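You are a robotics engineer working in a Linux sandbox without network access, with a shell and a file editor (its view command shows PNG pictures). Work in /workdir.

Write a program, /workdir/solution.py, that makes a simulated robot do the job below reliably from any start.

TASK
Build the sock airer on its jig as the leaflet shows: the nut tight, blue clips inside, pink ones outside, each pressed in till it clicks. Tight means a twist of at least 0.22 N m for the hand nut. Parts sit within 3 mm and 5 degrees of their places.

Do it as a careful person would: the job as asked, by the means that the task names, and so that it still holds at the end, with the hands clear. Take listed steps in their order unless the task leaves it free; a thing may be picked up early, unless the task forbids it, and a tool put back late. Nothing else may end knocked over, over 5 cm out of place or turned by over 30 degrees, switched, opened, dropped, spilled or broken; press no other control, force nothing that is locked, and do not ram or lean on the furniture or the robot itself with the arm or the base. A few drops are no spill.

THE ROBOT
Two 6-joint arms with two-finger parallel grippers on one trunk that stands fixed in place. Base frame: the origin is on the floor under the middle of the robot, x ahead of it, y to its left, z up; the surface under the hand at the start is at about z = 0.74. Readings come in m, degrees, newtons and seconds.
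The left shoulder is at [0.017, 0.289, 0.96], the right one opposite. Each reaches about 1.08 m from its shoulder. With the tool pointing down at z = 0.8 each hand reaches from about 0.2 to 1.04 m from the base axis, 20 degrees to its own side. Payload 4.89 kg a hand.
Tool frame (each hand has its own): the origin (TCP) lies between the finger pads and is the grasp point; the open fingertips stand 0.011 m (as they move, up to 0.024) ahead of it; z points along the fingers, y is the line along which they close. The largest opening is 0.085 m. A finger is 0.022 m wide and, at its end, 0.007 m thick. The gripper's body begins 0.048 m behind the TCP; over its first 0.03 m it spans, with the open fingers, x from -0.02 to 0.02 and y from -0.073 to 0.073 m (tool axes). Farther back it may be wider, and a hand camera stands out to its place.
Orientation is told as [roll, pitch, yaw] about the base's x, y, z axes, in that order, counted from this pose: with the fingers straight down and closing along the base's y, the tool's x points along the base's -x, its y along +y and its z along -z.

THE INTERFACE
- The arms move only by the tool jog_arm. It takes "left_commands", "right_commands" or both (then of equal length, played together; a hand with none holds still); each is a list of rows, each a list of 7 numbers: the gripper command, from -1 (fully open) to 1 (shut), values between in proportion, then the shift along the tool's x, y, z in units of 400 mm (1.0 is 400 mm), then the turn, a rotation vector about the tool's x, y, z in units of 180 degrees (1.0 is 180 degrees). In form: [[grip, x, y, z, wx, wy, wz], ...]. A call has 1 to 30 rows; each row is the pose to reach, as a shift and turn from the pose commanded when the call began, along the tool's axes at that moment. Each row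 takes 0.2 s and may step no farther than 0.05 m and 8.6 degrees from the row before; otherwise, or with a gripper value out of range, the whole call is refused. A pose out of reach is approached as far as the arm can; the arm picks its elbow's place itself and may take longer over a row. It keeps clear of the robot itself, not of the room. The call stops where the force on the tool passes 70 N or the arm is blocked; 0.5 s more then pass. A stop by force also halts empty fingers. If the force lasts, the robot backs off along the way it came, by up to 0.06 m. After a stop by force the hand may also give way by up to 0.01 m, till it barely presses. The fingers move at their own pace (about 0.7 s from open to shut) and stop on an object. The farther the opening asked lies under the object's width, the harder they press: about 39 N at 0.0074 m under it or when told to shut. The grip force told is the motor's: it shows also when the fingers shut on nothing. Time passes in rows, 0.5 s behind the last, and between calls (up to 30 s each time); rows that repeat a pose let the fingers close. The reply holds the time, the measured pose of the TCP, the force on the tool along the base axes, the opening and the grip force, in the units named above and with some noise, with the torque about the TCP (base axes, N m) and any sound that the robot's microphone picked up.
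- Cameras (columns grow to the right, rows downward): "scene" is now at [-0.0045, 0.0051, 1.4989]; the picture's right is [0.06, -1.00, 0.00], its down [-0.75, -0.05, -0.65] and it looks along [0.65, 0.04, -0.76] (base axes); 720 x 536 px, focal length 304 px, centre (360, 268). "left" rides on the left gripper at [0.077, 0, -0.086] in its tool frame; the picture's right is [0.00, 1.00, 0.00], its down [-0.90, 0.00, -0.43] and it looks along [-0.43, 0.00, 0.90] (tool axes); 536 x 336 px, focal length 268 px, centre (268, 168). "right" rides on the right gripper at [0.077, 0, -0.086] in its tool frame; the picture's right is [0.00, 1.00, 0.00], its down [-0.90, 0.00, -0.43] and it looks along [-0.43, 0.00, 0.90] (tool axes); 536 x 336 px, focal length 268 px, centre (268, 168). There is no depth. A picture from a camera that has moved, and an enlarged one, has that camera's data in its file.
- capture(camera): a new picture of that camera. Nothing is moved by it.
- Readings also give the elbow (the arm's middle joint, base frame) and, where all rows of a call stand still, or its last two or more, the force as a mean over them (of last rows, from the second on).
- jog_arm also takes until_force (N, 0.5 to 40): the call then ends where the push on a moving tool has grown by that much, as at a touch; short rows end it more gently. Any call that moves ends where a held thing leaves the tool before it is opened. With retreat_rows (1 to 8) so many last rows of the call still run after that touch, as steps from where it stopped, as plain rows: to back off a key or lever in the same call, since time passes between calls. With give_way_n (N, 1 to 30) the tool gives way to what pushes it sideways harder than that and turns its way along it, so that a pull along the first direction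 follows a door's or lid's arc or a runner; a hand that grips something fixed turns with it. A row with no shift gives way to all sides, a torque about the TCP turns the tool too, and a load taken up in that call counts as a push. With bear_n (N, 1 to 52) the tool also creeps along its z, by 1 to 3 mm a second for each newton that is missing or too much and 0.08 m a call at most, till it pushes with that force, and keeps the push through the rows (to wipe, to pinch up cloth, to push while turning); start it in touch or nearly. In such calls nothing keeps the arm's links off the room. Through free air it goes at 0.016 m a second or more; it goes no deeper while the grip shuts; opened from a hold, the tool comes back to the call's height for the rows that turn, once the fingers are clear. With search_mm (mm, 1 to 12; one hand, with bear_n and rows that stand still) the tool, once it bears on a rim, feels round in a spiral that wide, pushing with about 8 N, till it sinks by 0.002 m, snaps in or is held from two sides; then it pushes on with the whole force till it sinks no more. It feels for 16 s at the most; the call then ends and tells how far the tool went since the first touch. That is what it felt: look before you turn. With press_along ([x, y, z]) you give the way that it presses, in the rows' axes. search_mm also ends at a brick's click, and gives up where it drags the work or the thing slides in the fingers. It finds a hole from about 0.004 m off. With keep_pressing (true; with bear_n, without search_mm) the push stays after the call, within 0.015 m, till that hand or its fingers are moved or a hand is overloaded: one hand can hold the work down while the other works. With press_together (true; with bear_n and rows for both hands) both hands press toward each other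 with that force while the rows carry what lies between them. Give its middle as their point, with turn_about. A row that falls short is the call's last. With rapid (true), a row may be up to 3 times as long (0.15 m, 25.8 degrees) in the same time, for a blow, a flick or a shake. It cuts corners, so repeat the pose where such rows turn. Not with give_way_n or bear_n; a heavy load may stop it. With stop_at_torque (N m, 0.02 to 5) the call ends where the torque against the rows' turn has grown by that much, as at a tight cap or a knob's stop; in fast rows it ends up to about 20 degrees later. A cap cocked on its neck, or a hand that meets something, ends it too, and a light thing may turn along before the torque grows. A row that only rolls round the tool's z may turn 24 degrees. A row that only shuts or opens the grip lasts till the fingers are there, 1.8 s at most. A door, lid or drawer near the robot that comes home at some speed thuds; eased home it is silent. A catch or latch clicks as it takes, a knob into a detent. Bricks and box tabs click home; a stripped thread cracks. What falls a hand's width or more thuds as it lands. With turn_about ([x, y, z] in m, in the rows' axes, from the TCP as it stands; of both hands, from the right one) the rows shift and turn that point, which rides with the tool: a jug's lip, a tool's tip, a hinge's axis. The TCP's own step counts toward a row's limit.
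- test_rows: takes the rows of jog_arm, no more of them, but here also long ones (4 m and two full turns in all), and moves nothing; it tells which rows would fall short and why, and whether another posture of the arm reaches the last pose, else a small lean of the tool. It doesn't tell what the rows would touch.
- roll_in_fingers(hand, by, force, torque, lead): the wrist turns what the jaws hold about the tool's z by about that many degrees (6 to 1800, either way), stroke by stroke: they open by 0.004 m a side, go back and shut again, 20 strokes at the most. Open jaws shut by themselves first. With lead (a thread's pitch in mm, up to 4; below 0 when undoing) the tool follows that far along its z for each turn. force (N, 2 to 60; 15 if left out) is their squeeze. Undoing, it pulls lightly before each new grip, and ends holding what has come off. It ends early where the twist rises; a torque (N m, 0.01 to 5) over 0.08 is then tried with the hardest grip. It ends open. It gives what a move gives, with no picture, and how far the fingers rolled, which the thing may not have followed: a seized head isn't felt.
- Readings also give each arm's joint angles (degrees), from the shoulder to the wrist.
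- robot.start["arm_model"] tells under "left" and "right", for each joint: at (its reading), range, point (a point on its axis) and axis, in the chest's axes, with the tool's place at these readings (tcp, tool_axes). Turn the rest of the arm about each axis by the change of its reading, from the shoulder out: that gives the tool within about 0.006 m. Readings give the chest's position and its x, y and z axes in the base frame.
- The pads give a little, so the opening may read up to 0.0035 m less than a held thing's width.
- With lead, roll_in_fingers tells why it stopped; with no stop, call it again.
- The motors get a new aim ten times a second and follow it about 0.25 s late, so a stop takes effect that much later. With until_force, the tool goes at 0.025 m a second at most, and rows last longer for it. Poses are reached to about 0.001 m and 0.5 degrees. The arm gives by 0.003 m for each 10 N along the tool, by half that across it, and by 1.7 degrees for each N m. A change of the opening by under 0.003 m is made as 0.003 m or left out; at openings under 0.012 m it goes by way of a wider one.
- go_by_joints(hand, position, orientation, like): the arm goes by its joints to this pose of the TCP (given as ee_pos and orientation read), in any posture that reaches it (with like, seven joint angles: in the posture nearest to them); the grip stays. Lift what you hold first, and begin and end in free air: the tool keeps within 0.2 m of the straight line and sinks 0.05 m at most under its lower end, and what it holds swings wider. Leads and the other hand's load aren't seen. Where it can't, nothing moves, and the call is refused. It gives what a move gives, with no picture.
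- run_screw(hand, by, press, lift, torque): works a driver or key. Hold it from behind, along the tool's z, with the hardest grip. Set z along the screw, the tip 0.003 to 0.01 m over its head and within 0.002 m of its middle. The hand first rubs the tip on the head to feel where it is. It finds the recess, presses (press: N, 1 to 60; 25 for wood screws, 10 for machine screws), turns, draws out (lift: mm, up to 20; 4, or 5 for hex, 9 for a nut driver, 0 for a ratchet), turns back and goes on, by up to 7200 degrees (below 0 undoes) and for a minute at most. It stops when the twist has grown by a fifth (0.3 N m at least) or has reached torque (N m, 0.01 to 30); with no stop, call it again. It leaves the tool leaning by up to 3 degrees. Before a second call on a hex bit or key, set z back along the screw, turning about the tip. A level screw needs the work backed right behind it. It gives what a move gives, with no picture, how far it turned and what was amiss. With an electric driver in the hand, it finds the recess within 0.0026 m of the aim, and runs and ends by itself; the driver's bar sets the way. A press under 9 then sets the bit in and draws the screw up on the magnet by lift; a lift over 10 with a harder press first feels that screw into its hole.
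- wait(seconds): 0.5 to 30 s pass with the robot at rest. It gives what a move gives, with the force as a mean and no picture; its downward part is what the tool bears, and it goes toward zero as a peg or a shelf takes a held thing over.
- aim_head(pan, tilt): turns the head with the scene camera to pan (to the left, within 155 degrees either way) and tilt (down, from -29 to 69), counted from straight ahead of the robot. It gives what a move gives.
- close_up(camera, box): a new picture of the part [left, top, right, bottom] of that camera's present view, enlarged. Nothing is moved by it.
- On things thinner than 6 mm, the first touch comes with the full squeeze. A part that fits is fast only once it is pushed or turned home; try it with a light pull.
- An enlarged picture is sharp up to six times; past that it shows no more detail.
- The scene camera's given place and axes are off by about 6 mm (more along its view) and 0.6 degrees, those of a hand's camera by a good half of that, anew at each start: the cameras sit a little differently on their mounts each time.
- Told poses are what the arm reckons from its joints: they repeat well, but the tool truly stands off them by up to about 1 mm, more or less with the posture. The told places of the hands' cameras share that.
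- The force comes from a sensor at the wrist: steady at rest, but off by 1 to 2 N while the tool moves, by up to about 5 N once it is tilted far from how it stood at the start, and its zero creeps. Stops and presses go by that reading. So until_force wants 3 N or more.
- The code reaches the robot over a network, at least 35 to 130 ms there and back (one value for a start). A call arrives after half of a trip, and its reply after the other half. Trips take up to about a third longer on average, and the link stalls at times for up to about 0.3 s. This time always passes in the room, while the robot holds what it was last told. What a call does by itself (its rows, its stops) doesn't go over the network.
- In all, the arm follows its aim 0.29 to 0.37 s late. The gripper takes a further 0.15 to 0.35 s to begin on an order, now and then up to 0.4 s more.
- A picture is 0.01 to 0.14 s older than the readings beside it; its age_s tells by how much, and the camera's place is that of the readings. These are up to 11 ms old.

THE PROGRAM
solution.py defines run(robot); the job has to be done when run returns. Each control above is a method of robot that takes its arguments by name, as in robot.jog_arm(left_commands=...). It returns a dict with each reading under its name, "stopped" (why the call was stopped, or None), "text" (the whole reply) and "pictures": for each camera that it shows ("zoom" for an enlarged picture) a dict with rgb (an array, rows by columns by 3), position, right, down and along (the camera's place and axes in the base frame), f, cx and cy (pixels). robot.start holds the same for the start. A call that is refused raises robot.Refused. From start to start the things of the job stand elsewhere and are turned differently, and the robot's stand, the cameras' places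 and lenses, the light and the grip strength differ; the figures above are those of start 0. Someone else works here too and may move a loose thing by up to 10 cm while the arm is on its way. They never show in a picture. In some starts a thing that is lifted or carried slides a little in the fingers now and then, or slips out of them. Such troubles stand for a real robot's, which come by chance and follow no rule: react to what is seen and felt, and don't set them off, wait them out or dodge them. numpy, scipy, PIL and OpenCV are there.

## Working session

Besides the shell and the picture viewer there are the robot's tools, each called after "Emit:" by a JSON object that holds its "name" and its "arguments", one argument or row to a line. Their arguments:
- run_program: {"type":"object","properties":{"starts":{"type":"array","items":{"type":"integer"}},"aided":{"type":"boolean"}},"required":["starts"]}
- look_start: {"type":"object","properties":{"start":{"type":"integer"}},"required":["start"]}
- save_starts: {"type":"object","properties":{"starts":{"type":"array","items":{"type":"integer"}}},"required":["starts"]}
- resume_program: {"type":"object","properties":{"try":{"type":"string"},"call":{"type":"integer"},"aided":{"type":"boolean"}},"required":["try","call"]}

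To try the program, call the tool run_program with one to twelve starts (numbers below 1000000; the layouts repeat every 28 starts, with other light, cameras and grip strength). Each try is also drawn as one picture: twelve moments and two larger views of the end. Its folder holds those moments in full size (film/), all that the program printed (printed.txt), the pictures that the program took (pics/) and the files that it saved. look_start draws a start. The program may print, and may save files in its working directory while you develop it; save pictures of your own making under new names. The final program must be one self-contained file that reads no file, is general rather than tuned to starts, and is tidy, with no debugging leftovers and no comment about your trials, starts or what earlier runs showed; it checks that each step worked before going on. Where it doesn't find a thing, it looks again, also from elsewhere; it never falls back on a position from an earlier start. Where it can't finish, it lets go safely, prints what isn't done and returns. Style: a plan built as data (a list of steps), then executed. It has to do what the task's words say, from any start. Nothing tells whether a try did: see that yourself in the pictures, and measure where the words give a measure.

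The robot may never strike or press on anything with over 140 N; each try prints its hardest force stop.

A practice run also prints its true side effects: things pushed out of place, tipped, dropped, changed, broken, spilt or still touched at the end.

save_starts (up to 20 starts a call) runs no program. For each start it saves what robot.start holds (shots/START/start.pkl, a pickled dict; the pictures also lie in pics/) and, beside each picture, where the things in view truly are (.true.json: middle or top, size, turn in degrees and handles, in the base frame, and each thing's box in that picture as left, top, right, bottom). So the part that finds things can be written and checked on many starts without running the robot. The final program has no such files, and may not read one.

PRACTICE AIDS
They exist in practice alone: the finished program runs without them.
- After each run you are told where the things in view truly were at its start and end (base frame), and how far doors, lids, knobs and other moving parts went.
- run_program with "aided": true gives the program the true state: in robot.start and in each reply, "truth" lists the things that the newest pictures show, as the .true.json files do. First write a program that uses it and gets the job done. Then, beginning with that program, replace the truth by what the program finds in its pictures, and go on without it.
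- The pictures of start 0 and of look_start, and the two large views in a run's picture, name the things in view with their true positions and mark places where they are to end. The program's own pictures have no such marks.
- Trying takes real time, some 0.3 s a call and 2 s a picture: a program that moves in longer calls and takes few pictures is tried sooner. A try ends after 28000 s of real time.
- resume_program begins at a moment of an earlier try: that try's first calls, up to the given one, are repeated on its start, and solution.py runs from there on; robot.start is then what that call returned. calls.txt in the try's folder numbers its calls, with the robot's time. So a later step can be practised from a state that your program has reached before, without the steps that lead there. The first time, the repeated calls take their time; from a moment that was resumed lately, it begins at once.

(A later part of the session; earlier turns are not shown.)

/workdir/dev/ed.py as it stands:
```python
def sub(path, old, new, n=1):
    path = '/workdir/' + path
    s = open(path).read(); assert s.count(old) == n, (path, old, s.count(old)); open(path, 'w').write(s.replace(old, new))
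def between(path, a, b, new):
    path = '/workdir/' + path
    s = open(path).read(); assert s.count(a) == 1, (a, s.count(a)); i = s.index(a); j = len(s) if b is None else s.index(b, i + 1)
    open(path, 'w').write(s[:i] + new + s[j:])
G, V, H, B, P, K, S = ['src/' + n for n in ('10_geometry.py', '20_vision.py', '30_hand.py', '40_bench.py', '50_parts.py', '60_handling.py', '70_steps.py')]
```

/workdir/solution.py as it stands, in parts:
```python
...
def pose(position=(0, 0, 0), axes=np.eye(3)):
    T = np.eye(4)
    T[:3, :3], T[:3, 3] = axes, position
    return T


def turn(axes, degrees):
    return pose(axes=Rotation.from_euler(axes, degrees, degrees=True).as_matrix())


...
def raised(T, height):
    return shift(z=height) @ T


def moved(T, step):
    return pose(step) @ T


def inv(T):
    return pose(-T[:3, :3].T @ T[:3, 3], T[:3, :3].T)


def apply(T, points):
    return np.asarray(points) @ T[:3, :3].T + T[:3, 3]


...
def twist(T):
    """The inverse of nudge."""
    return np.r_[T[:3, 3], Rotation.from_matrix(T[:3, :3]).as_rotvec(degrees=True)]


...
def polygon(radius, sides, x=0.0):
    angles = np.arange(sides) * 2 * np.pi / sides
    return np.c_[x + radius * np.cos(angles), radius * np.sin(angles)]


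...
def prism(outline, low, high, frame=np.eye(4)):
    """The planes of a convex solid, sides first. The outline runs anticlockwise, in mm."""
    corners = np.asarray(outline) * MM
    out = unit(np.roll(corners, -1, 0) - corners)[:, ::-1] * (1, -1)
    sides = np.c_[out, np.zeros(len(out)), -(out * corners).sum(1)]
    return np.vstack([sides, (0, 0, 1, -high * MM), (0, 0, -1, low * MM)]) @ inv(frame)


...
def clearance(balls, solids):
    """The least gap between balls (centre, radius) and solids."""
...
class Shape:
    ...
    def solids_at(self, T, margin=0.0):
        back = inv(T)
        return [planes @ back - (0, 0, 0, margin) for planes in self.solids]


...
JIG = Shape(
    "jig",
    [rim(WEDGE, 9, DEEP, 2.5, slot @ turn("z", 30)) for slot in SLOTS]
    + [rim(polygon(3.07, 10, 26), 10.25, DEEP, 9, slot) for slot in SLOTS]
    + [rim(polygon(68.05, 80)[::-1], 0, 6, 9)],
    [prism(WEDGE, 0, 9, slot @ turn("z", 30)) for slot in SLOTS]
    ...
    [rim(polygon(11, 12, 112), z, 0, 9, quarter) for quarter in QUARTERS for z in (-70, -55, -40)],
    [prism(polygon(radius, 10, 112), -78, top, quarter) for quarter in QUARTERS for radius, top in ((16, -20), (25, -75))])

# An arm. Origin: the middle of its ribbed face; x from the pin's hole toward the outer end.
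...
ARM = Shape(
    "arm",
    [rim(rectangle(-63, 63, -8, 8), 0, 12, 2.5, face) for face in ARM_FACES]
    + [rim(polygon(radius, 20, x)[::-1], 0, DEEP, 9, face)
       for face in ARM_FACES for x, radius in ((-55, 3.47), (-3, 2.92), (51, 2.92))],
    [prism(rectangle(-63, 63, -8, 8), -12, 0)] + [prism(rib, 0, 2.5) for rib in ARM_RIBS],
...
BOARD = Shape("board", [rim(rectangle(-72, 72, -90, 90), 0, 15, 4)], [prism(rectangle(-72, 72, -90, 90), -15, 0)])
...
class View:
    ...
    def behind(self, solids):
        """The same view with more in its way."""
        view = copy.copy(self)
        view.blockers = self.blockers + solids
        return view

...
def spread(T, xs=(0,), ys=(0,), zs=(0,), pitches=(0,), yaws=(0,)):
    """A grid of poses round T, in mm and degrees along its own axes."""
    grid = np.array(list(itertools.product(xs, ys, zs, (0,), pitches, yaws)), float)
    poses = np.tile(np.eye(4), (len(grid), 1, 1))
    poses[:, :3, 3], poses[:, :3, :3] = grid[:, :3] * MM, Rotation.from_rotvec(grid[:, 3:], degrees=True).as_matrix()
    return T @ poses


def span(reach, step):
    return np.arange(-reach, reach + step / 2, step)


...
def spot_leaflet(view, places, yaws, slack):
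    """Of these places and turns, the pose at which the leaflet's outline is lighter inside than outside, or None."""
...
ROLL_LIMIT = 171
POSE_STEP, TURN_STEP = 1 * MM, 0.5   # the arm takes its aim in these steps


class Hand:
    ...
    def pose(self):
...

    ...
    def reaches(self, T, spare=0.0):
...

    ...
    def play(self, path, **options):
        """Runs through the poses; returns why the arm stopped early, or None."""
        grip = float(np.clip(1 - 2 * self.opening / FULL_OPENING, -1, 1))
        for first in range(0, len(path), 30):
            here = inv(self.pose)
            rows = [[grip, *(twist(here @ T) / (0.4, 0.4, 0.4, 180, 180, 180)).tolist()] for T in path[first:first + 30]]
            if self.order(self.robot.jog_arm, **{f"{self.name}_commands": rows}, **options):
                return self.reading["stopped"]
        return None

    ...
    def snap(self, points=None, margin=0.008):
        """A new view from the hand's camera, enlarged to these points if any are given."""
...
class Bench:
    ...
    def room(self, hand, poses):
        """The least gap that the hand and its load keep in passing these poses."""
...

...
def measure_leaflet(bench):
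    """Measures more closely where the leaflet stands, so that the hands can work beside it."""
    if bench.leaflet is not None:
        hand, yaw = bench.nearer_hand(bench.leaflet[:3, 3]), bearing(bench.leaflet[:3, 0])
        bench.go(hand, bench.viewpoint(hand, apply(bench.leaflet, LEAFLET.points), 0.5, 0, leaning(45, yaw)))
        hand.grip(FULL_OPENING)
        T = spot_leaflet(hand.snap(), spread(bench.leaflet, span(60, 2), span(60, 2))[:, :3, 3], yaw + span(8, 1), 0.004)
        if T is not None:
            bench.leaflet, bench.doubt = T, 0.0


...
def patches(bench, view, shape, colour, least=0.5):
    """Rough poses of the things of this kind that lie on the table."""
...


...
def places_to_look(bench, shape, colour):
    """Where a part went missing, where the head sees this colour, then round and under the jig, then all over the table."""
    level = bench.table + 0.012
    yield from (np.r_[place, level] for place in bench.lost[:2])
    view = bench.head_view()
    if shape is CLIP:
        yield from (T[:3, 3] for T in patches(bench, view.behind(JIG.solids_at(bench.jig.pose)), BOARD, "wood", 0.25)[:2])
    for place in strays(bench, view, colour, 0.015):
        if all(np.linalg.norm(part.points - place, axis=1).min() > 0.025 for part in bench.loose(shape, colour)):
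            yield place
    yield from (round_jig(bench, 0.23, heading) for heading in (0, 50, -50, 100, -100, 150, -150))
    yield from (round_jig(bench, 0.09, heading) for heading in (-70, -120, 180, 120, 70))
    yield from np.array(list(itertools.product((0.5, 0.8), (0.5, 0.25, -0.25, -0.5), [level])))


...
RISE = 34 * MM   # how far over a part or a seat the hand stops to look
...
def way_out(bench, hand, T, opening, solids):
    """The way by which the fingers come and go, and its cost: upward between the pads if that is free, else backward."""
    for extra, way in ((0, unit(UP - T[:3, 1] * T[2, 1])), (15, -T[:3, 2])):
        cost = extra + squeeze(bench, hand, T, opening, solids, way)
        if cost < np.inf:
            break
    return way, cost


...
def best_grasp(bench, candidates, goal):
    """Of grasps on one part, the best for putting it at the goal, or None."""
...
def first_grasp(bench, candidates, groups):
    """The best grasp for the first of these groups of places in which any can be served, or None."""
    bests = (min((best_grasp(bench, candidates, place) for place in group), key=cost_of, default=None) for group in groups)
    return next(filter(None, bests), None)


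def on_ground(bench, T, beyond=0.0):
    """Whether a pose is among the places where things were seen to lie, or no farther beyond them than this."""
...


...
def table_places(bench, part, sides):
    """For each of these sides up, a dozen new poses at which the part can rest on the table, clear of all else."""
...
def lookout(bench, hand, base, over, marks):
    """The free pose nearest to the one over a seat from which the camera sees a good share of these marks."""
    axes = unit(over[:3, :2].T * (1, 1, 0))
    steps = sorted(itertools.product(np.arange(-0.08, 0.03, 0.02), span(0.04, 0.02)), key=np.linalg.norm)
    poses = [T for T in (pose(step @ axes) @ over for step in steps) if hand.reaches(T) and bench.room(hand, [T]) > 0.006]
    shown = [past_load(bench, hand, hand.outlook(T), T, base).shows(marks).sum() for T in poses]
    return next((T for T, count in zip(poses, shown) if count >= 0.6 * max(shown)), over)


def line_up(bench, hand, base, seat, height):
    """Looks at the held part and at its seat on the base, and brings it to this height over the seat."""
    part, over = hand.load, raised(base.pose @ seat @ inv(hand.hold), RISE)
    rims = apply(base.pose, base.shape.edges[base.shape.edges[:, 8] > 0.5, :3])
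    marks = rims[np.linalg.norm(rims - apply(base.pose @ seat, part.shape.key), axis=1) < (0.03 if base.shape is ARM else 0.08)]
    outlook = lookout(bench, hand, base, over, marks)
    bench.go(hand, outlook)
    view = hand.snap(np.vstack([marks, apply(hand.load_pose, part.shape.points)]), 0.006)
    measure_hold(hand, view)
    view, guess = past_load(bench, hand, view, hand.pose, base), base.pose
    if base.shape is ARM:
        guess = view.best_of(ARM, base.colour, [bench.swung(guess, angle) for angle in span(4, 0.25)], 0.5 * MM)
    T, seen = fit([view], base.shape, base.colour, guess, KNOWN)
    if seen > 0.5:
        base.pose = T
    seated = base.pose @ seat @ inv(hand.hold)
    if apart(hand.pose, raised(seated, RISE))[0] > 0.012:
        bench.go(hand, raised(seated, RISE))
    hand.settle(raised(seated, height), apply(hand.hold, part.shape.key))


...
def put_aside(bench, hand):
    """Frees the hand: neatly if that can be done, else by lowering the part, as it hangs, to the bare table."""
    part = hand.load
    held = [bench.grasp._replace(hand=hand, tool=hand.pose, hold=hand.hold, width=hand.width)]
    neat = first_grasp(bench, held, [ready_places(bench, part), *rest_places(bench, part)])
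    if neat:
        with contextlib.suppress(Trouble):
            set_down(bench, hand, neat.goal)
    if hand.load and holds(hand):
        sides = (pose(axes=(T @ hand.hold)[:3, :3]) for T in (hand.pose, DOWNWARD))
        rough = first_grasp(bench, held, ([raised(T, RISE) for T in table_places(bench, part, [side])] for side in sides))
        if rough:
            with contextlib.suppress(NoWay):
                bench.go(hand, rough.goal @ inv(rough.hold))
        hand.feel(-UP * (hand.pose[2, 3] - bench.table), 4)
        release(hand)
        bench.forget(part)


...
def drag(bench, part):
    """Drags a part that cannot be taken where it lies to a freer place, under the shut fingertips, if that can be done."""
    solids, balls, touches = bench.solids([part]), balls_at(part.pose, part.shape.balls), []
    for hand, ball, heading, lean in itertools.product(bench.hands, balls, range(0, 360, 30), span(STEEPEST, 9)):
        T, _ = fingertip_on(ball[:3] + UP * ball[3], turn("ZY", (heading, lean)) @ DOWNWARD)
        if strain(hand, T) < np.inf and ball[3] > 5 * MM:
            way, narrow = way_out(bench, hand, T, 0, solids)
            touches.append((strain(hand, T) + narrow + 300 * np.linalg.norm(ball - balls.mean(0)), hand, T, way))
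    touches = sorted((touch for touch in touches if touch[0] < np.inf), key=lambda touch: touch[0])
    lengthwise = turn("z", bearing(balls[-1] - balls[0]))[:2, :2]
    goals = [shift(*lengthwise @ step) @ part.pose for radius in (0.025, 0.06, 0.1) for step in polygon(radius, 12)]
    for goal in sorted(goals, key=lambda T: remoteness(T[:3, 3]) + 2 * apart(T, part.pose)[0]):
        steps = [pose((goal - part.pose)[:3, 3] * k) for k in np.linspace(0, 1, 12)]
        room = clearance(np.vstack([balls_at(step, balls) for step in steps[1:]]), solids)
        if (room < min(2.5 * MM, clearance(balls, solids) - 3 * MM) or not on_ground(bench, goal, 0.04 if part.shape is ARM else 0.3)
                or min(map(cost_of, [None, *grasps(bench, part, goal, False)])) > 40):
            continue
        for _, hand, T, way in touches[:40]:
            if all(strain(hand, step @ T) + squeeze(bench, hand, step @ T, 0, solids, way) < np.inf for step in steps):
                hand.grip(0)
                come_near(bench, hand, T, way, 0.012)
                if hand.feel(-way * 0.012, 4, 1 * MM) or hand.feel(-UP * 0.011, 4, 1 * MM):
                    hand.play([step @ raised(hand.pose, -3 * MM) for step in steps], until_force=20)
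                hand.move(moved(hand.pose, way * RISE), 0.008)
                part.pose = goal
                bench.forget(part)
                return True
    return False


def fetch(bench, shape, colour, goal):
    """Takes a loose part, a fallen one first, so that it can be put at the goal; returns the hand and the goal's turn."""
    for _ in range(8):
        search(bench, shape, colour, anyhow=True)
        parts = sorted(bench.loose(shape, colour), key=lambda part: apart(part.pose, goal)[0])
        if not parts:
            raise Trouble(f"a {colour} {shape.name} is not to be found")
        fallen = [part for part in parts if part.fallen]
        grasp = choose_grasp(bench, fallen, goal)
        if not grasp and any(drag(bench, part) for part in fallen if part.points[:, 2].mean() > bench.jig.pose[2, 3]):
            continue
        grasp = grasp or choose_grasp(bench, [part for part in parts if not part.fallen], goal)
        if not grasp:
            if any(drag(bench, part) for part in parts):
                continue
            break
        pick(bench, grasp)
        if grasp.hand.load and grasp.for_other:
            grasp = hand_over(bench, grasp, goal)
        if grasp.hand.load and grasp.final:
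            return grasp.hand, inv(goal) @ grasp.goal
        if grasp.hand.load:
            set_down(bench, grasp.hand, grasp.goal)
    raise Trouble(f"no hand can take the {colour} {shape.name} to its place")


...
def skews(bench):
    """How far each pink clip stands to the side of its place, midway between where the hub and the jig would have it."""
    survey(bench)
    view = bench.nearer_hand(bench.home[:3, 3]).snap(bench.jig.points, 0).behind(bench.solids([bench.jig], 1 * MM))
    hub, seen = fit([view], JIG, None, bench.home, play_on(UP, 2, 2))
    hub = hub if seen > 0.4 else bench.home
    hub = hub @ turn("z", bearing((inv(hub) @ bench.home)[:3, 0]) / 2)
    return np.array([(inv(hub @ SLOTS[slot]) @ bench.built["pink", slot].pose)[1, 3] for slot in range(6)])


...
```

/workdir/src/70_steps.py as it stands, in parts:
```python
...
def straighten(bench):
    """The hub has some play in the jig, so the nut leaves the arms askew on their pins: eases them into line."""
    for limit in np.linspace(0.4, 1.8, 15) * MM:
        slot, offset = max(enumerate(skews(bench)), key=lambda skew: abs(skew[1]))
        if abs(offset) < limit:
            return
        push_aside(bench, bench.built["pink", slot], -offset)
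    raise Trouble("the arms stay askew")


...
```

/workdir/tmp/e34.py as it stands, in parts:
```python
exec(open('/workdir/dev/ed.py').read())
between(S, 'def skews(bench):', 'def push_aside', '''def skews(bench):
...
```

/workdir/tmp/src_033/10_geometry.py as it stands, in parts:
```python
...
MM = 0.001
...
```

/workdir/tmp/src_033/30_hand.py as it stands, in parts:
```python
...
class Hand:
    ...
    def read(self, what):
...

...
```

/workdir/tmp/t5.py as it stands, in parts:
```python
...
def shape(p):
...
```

View /workdir/tmp/a.png

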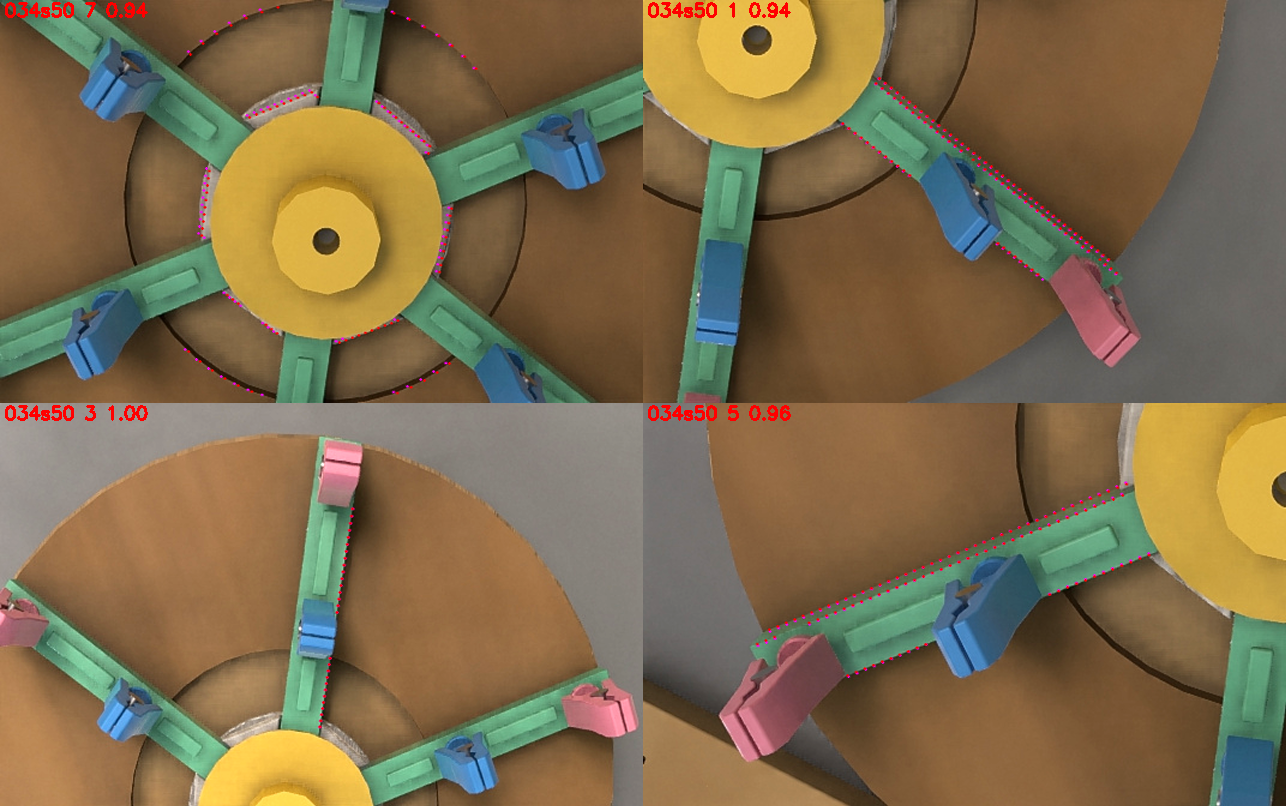

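```bash
cd /workdir && python - <<'EOF'
exec(open('/workdir/dev/ed.py').read())
sub(S,'np.linspace(0.4, 1.8, 15) * MM','np.linspace(1, 2, 16) * MM')
EOF
cat src/*.py > tmp/final.py; python -m pyflakes tmp/final.py; awk 'length>120{print FILENAME":"FNR": "length}' src/*.py; python - <<'EOF'
import re,ast
s=open('/workdir/tmp/final.py').read()
t=ast.parse(s)
names=set()
for n in ast.walk(t):
    if isinstance(n,(ast.FunctionDef,ast.ClassDef)): names.add(n.name)
    if isinstance(n,ast.Name) and isinstance(n.ctx,ast.Store) and n.id.isupper(): names.add(n.id)
    if isinstance(n,ast.Attribute) and isinstance(n.ctx,ast.Store): names.add(n.attr)
print([n for n in names if len(re.findall(r'\b'+n+r'\b',s))<2])
for f in ast.walk(t):
    if isinstance(f,ast.FunctionDef):
        st={n.id for n in ast.walk(f) if isinstance(n,ast.Name) and isinstance(n.ctx,ast.Store)}|{a.arg for a in f.args.args}
        ld={n.id for n in ast.walk(f) if isinstance(n,ast.Name) and isinstance(n.ctx,ast.Load)}
        if st-ld-{'_','self'}: print(f.name, st-ld-{'_','self'})
EOF
grep -B3 -A25 "TROUBLE the green arm did not come up" runs/033_start43/log.txt | cut -c1-230; grep "^FIND_POSTS" runs/033_*/log.txt
```

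```text
src/10_geometry.py:204: 123
src/30_hand.py:117: 121
src/40_bench.py:237: 121
src/50_parts.py:180: 124
src/50_parts.py:185: 122
src/60_handling.py:52: 121
src/60_handling.py:93: 123
src/60_handling.py:273: 122
src/60_handling.py:282: 128
src/60_handling.py:347: 122
src/60_handling.py:377: 123
src/60_handling.py:390: 133
src/60_handling.py:407: 122
src/70_steps.py:141: 121
['__str__', 'run']
    t232.3 l 12 {'until_force': 5} [0.5159, 0.4175, 0.765] [0.3, 0.0, 27.2] F [0.3, 0.3, 0.9] w 0.0285 0.0 
    t234.0 l 2  [0.5159, 0.4175, 0.765] [0.3, 0.0, 27.2] F [0.4, 0.2, 0.7] w 0.016 41.8 
    t235.6 l 4 {'until_force': 15} [0.5159, 0.4175, 0.7816] [0.3, 0.0, 27.2] F [-0.1, 0.0, 0.2] w 0.0 31.2 stopped in row 4 (left hand): the held thing left the tool; the commanded pose is now the measured one
TROUBLE the green arm did not come up
CHECKPOINT 118 fit arm 4
    t239.7 l 6  [0.5241, 0.4238, 0.9801] [-0.1, 0.0, 27.7] F [0.1, 0.0, -0.2] w 0.0 31.6 
    t241.8 l 2  [0.524, 0.4236, 0.9794] [-0.1, 0.1, 27.6] F [0.1, 0.3, 0.2] w 0.0851 0.1 
TAKE_STOCK -> pc6 bc6 yn1 ga2 wb1
TAKE_STOCK -> pc6 bc6 yn1 ga2 wb1
EXAMINE green [524.83 421.86 746.8 ]
    t243.4 l 3  [0.5383, 0.4318, 0.9177] [-0.1, 0.1, 27.1] F [0.1, 0.0, 0.6] w 0.0851 0.0 
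    t245.1 l 4  [0.479, 0.4309, 0.9118] [-9.6, -17.7, 30.6] F [0.6, -0.4, 0.8] w 0.0851 0.1 
    t247.6 l 8  [0.5407, 0.3257, 0.8883] [34.7, -3.0, 4.1] F [-0.9, 0.8, -0.8] w 0.0851 0.1 
    t250.1 l 8  [0.6327, 0.4317, 0.8791] [19.0, 30.3, 34.4] F [0.1, 1.2, -0.7] w 0.0851 0.0 
    t252.5 l 8  [0.5325, 0.5319, 0.8785] [-20.4, 28.9, 52.6] F [1.2, 0.0, 1.1] w 0.0851 0.0 
CARVE -> 1539
MAKE_OUT arm 1539 [523.1 421.0 752.7 | 89.32 0.08 27.24] -> [523.2 421.0 752.2 | 0.01 -0.06 -152.67] seen 1.00
  fit 72 arm green [523.2 421.0 752.2 | 0.01 -0.06 -152.67] seen 1.00 of 172 f 463
  fit 73 arm green [523.2 421.0 752.2 | 0.01 -0.06 -152.67] seen 1.00 of 128 f 495
  fit 74 arm green [523.2 421.0 752.2 | 0.01 -0.06 -152.67] seen 1.00 of 228 f 456
  fit 75 arm green [523.2 421.0 752.2 | 0.01 -0.06 -152.67] seen 1.00 of 216 f 460
  fit 76 arm green [523.2 421.0 752.2 | 0.01 -0.06 -152.67] seen 1.00 of 222 f 452
   TRUTH airer arm [0.523, 0.421, 0.747] -153.0 tilt 0 [0.74, 0.754]
CHOOSE_GRASP -> None
CHOOSE_GRASP -> cost 17 left green arm at [523.2 421.0 750.8 | 0.00 0.00 -152.67] tool [516.1 417.4 765.3 | 0.00 -0.00 27.33] hold [-8.0 0.0 14.5 | 0.00 -0.00 180.00] rolls 11 -7 spare 0.139 0.252
    t264.3 l 2  [0.5325, 0.5317, 0.8785] [-20.3, 28.9, 52.5] F [0.9, -0.1, 1.2] w 0.0285 0.0 
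    t266.6 l 8  [0.5164, 0.4171, 0.7995] [0.1, -0.1, 27.2] F [0.3, 0.3, 0.2] w 0.0285 0.0 
  fit 77 arm green [523.2 421.3 750.8 | -0.00 0.00 -152.64] seen 1.00 of 178 f 402
  fit 78 arm green [523.2 421.3 750.8 | -0.00 0.00 -152.64] seen 0.90 of 178 f 402
runs/033_start30/log.txt:FIND_POSTS -> [774.8 50.0 817.5 | 0.00 0.00 43.12]
runs/033_start33/log.txt:FIND_POSTS -> [774.6 -1.7 817.4 | 0.00 0.00 43.19]
runs/033_start35/log.txt:FIND_POSTS -> [825.6 -50.2 817.5 | 0.00 0.00 45.11]
runs/033_start37/log.txt:FIND_POSTS -> [775.5 -0.3 817.3 | 0.00 0.00 46.93]
runs/033_start39/log.txt:FIND_POSTS -> [724.5 -49.5 816.9 | 0.00 0.00 44.17]
runs/033_start43/log.txt:FIND_POSTS -> [675.1 -1.1 816.8 | 0.00 0.00 44.88]
runs/033_start44/log.txt:FIND_POSTS -> [625.2 99.7 817.8 | 0.00 0.00 43.94]
runs/033_start47/log.txt:FIND_POSTS -> [625.0 -0.8 817.4 | 0.00 0.00 43.13]
runs/033_start50/log.txt:FIND_POSTS -> [624.8 -50.1 817.6 | 0.00 0.00 43.34]
runs/033_start55/log.txt:FIND_POSTS -> [675.2 -100.3 817.7 | 0.00 0.00 44.01]
python3.13: No module named pyflakes
```

```bash
cd /workdir && cat > tmp/e35.py <<'EOF'
exec(open('/workdir/dev/ed.py').read())
sub(G,'''    [prism(polygon(radius, 10, 112), -78, top, quarter) for quarter in QUARTERS for radius, top in ((16, -20), (25, -75))])''',
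'''    [prism(polygon(radius, 10, 112), -78, top, quarter)
     for quarter in QUARTERS for radius, top in ((16, -20), (25, -75))])''')
sub(H,'''            here = inv(self.pose)
            rows = [[grip, *(twist(here @ T) / (0.4, 0.4, 0.4, 180, 180, 180)).tolist()] for T in path[first:first + 30]]
''','''            rows = [[grip, *(twist(inv(self.pose) @ T) / ROW_UNITS).tolist()] for T in path[first:first + 30]]
''')
sub(H,'''POSE_STEP, TURN_STEP = 1 * MM, 0.5   # the arm takes its aim in these steps
''','''POSE_STEP, TURN_STEP = 1 * MM, 0.5  # the arm takes its aim in these steps
ROW_UNITS = (0.4, 0.4, 0.4, 180, 180, 180)
''')
sub(B,'''        T = spot_leaflet(hand.snap(), spread(bench.leaflet, span(60, 2), span(60, 2))[:, :3, 3], yaw + span(8, 1), 0.004)
''','''        places = spread(bench.leaflet, span(60, 2), span(60, 2))[:, :3, 3]
        T = spot_leaflet(hand.snap(), places, yaw + span(8, 1), 0.004)
''')
sub(P,'"""Where a part went missing, where the head sees this colour, then round and under the jig, then all over the table."""','"""Where a part went missing, where the head sees this colour, round and under the jig, all over the table."""')
sub(P,'''        yield from (T[:3, 3] for T in patches(bench, view.behind(JIG.solids_at(bench.jig.pose)), BOARD, "wood", 0.25)[:2])
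''','''        boards = patches(bench, view.behind(JIG.solids_at(bench.jig.pose)), BOARD, "wood", 0.25)
        yield from (T[:3, 3] for T in boards[:2])
''')
sub(K,'"""The way by which the fingers come and go, and its cost: upward between the pads if that is free, else backward."""','"""The way by which the fingers come and go, and its cost: upward along the pads if free, else backward."""')
sub(K,'''    bests = (min((best_grasp(bench, candidates, place) for place in group), key=cost_of, default=None) for group in groups)
''','''    bests = (min((best_grasp(bench, candidates, T) for T in group), key=cost_of, default=None) for group in groups)
''')
sub(K,'''    poses = [T for T in (pose(step @ axes) @ over for step in steps) if hand.reaches(T) and bench.room(hand, [T]) > 0.006]
''','''    poses = [moved(over, step @ axes) for step in steps]
    poses = [T for T in poses if hand.reaches(T) and bench.room(hand, [T]) > 0.006]
''')
sub(K,'''    marks = rims[np.linalg.norm(rims - apply(base.pose @ seat, part.shape.key), axis=1) < (0.03 if base.shape is ARM else 0.08)]
''','''    distances = np.linalg.norm(rims - apply(base.pose @ seat, part.shape.key), axis=1)
    marks = rims[distances < (0.03 if base.shape is ARM else 0.08)]
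''')
sub(K,'''        rough = first_grasp(bench, held, ([raised(T, RISE) for T in table_places(bench, part, [side])] for side in sides))
''','''        places = ([raised(T, RISE) for T in table_places(bench, part, [side])] for side in sides)
        rough = first_grasp(bench, held, places)
''')
sub(K,'"""Drags a part that cannot be taken where it lies to a freer place, under the shut fingertips, if that can be done."""','"""Drags a part to a freer place under the shut fingertips; returns whether there was a way to."""')
sub(K,'''        if (room < min(2.5 * MM, clearance(balls, solids) - 3 * MM) or not on_ground(bench, goal, 0.04 if part.shape is ARM else 0.3)
''','''        if (room < min(2.5 * MM, clearance(balls, solids) - 3 * MM)
                or not on_ground(bench, goal, 0.04 if part.shape is ARM else 0.3)
''')
sub(K,'"""Takes a loose part, a fallen one first, so that it can be put at the goal; returns the hand and the goal\'s turn."""','"""Takes a loose part, a fallen one first, to be put at the goal; returns the hand and the goal\'s turn."""')
sub(S,'"""How far each pink clip stands to the side of its place, midway between where the hub and the jig would have it."""','"""How far each pink clip stands beside its place, midway between where the hub and the jig would have it."""')
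EOF
python tmp/e35.py; awk 'length>120{print FILENAME":"FNR": "length}' src/*.py; cat src/*.py > solution.py; python -m py_compile solution.py; rm -rf tmp/src_035; cp -r src tmp/src_035
```

```text
(no output)
```

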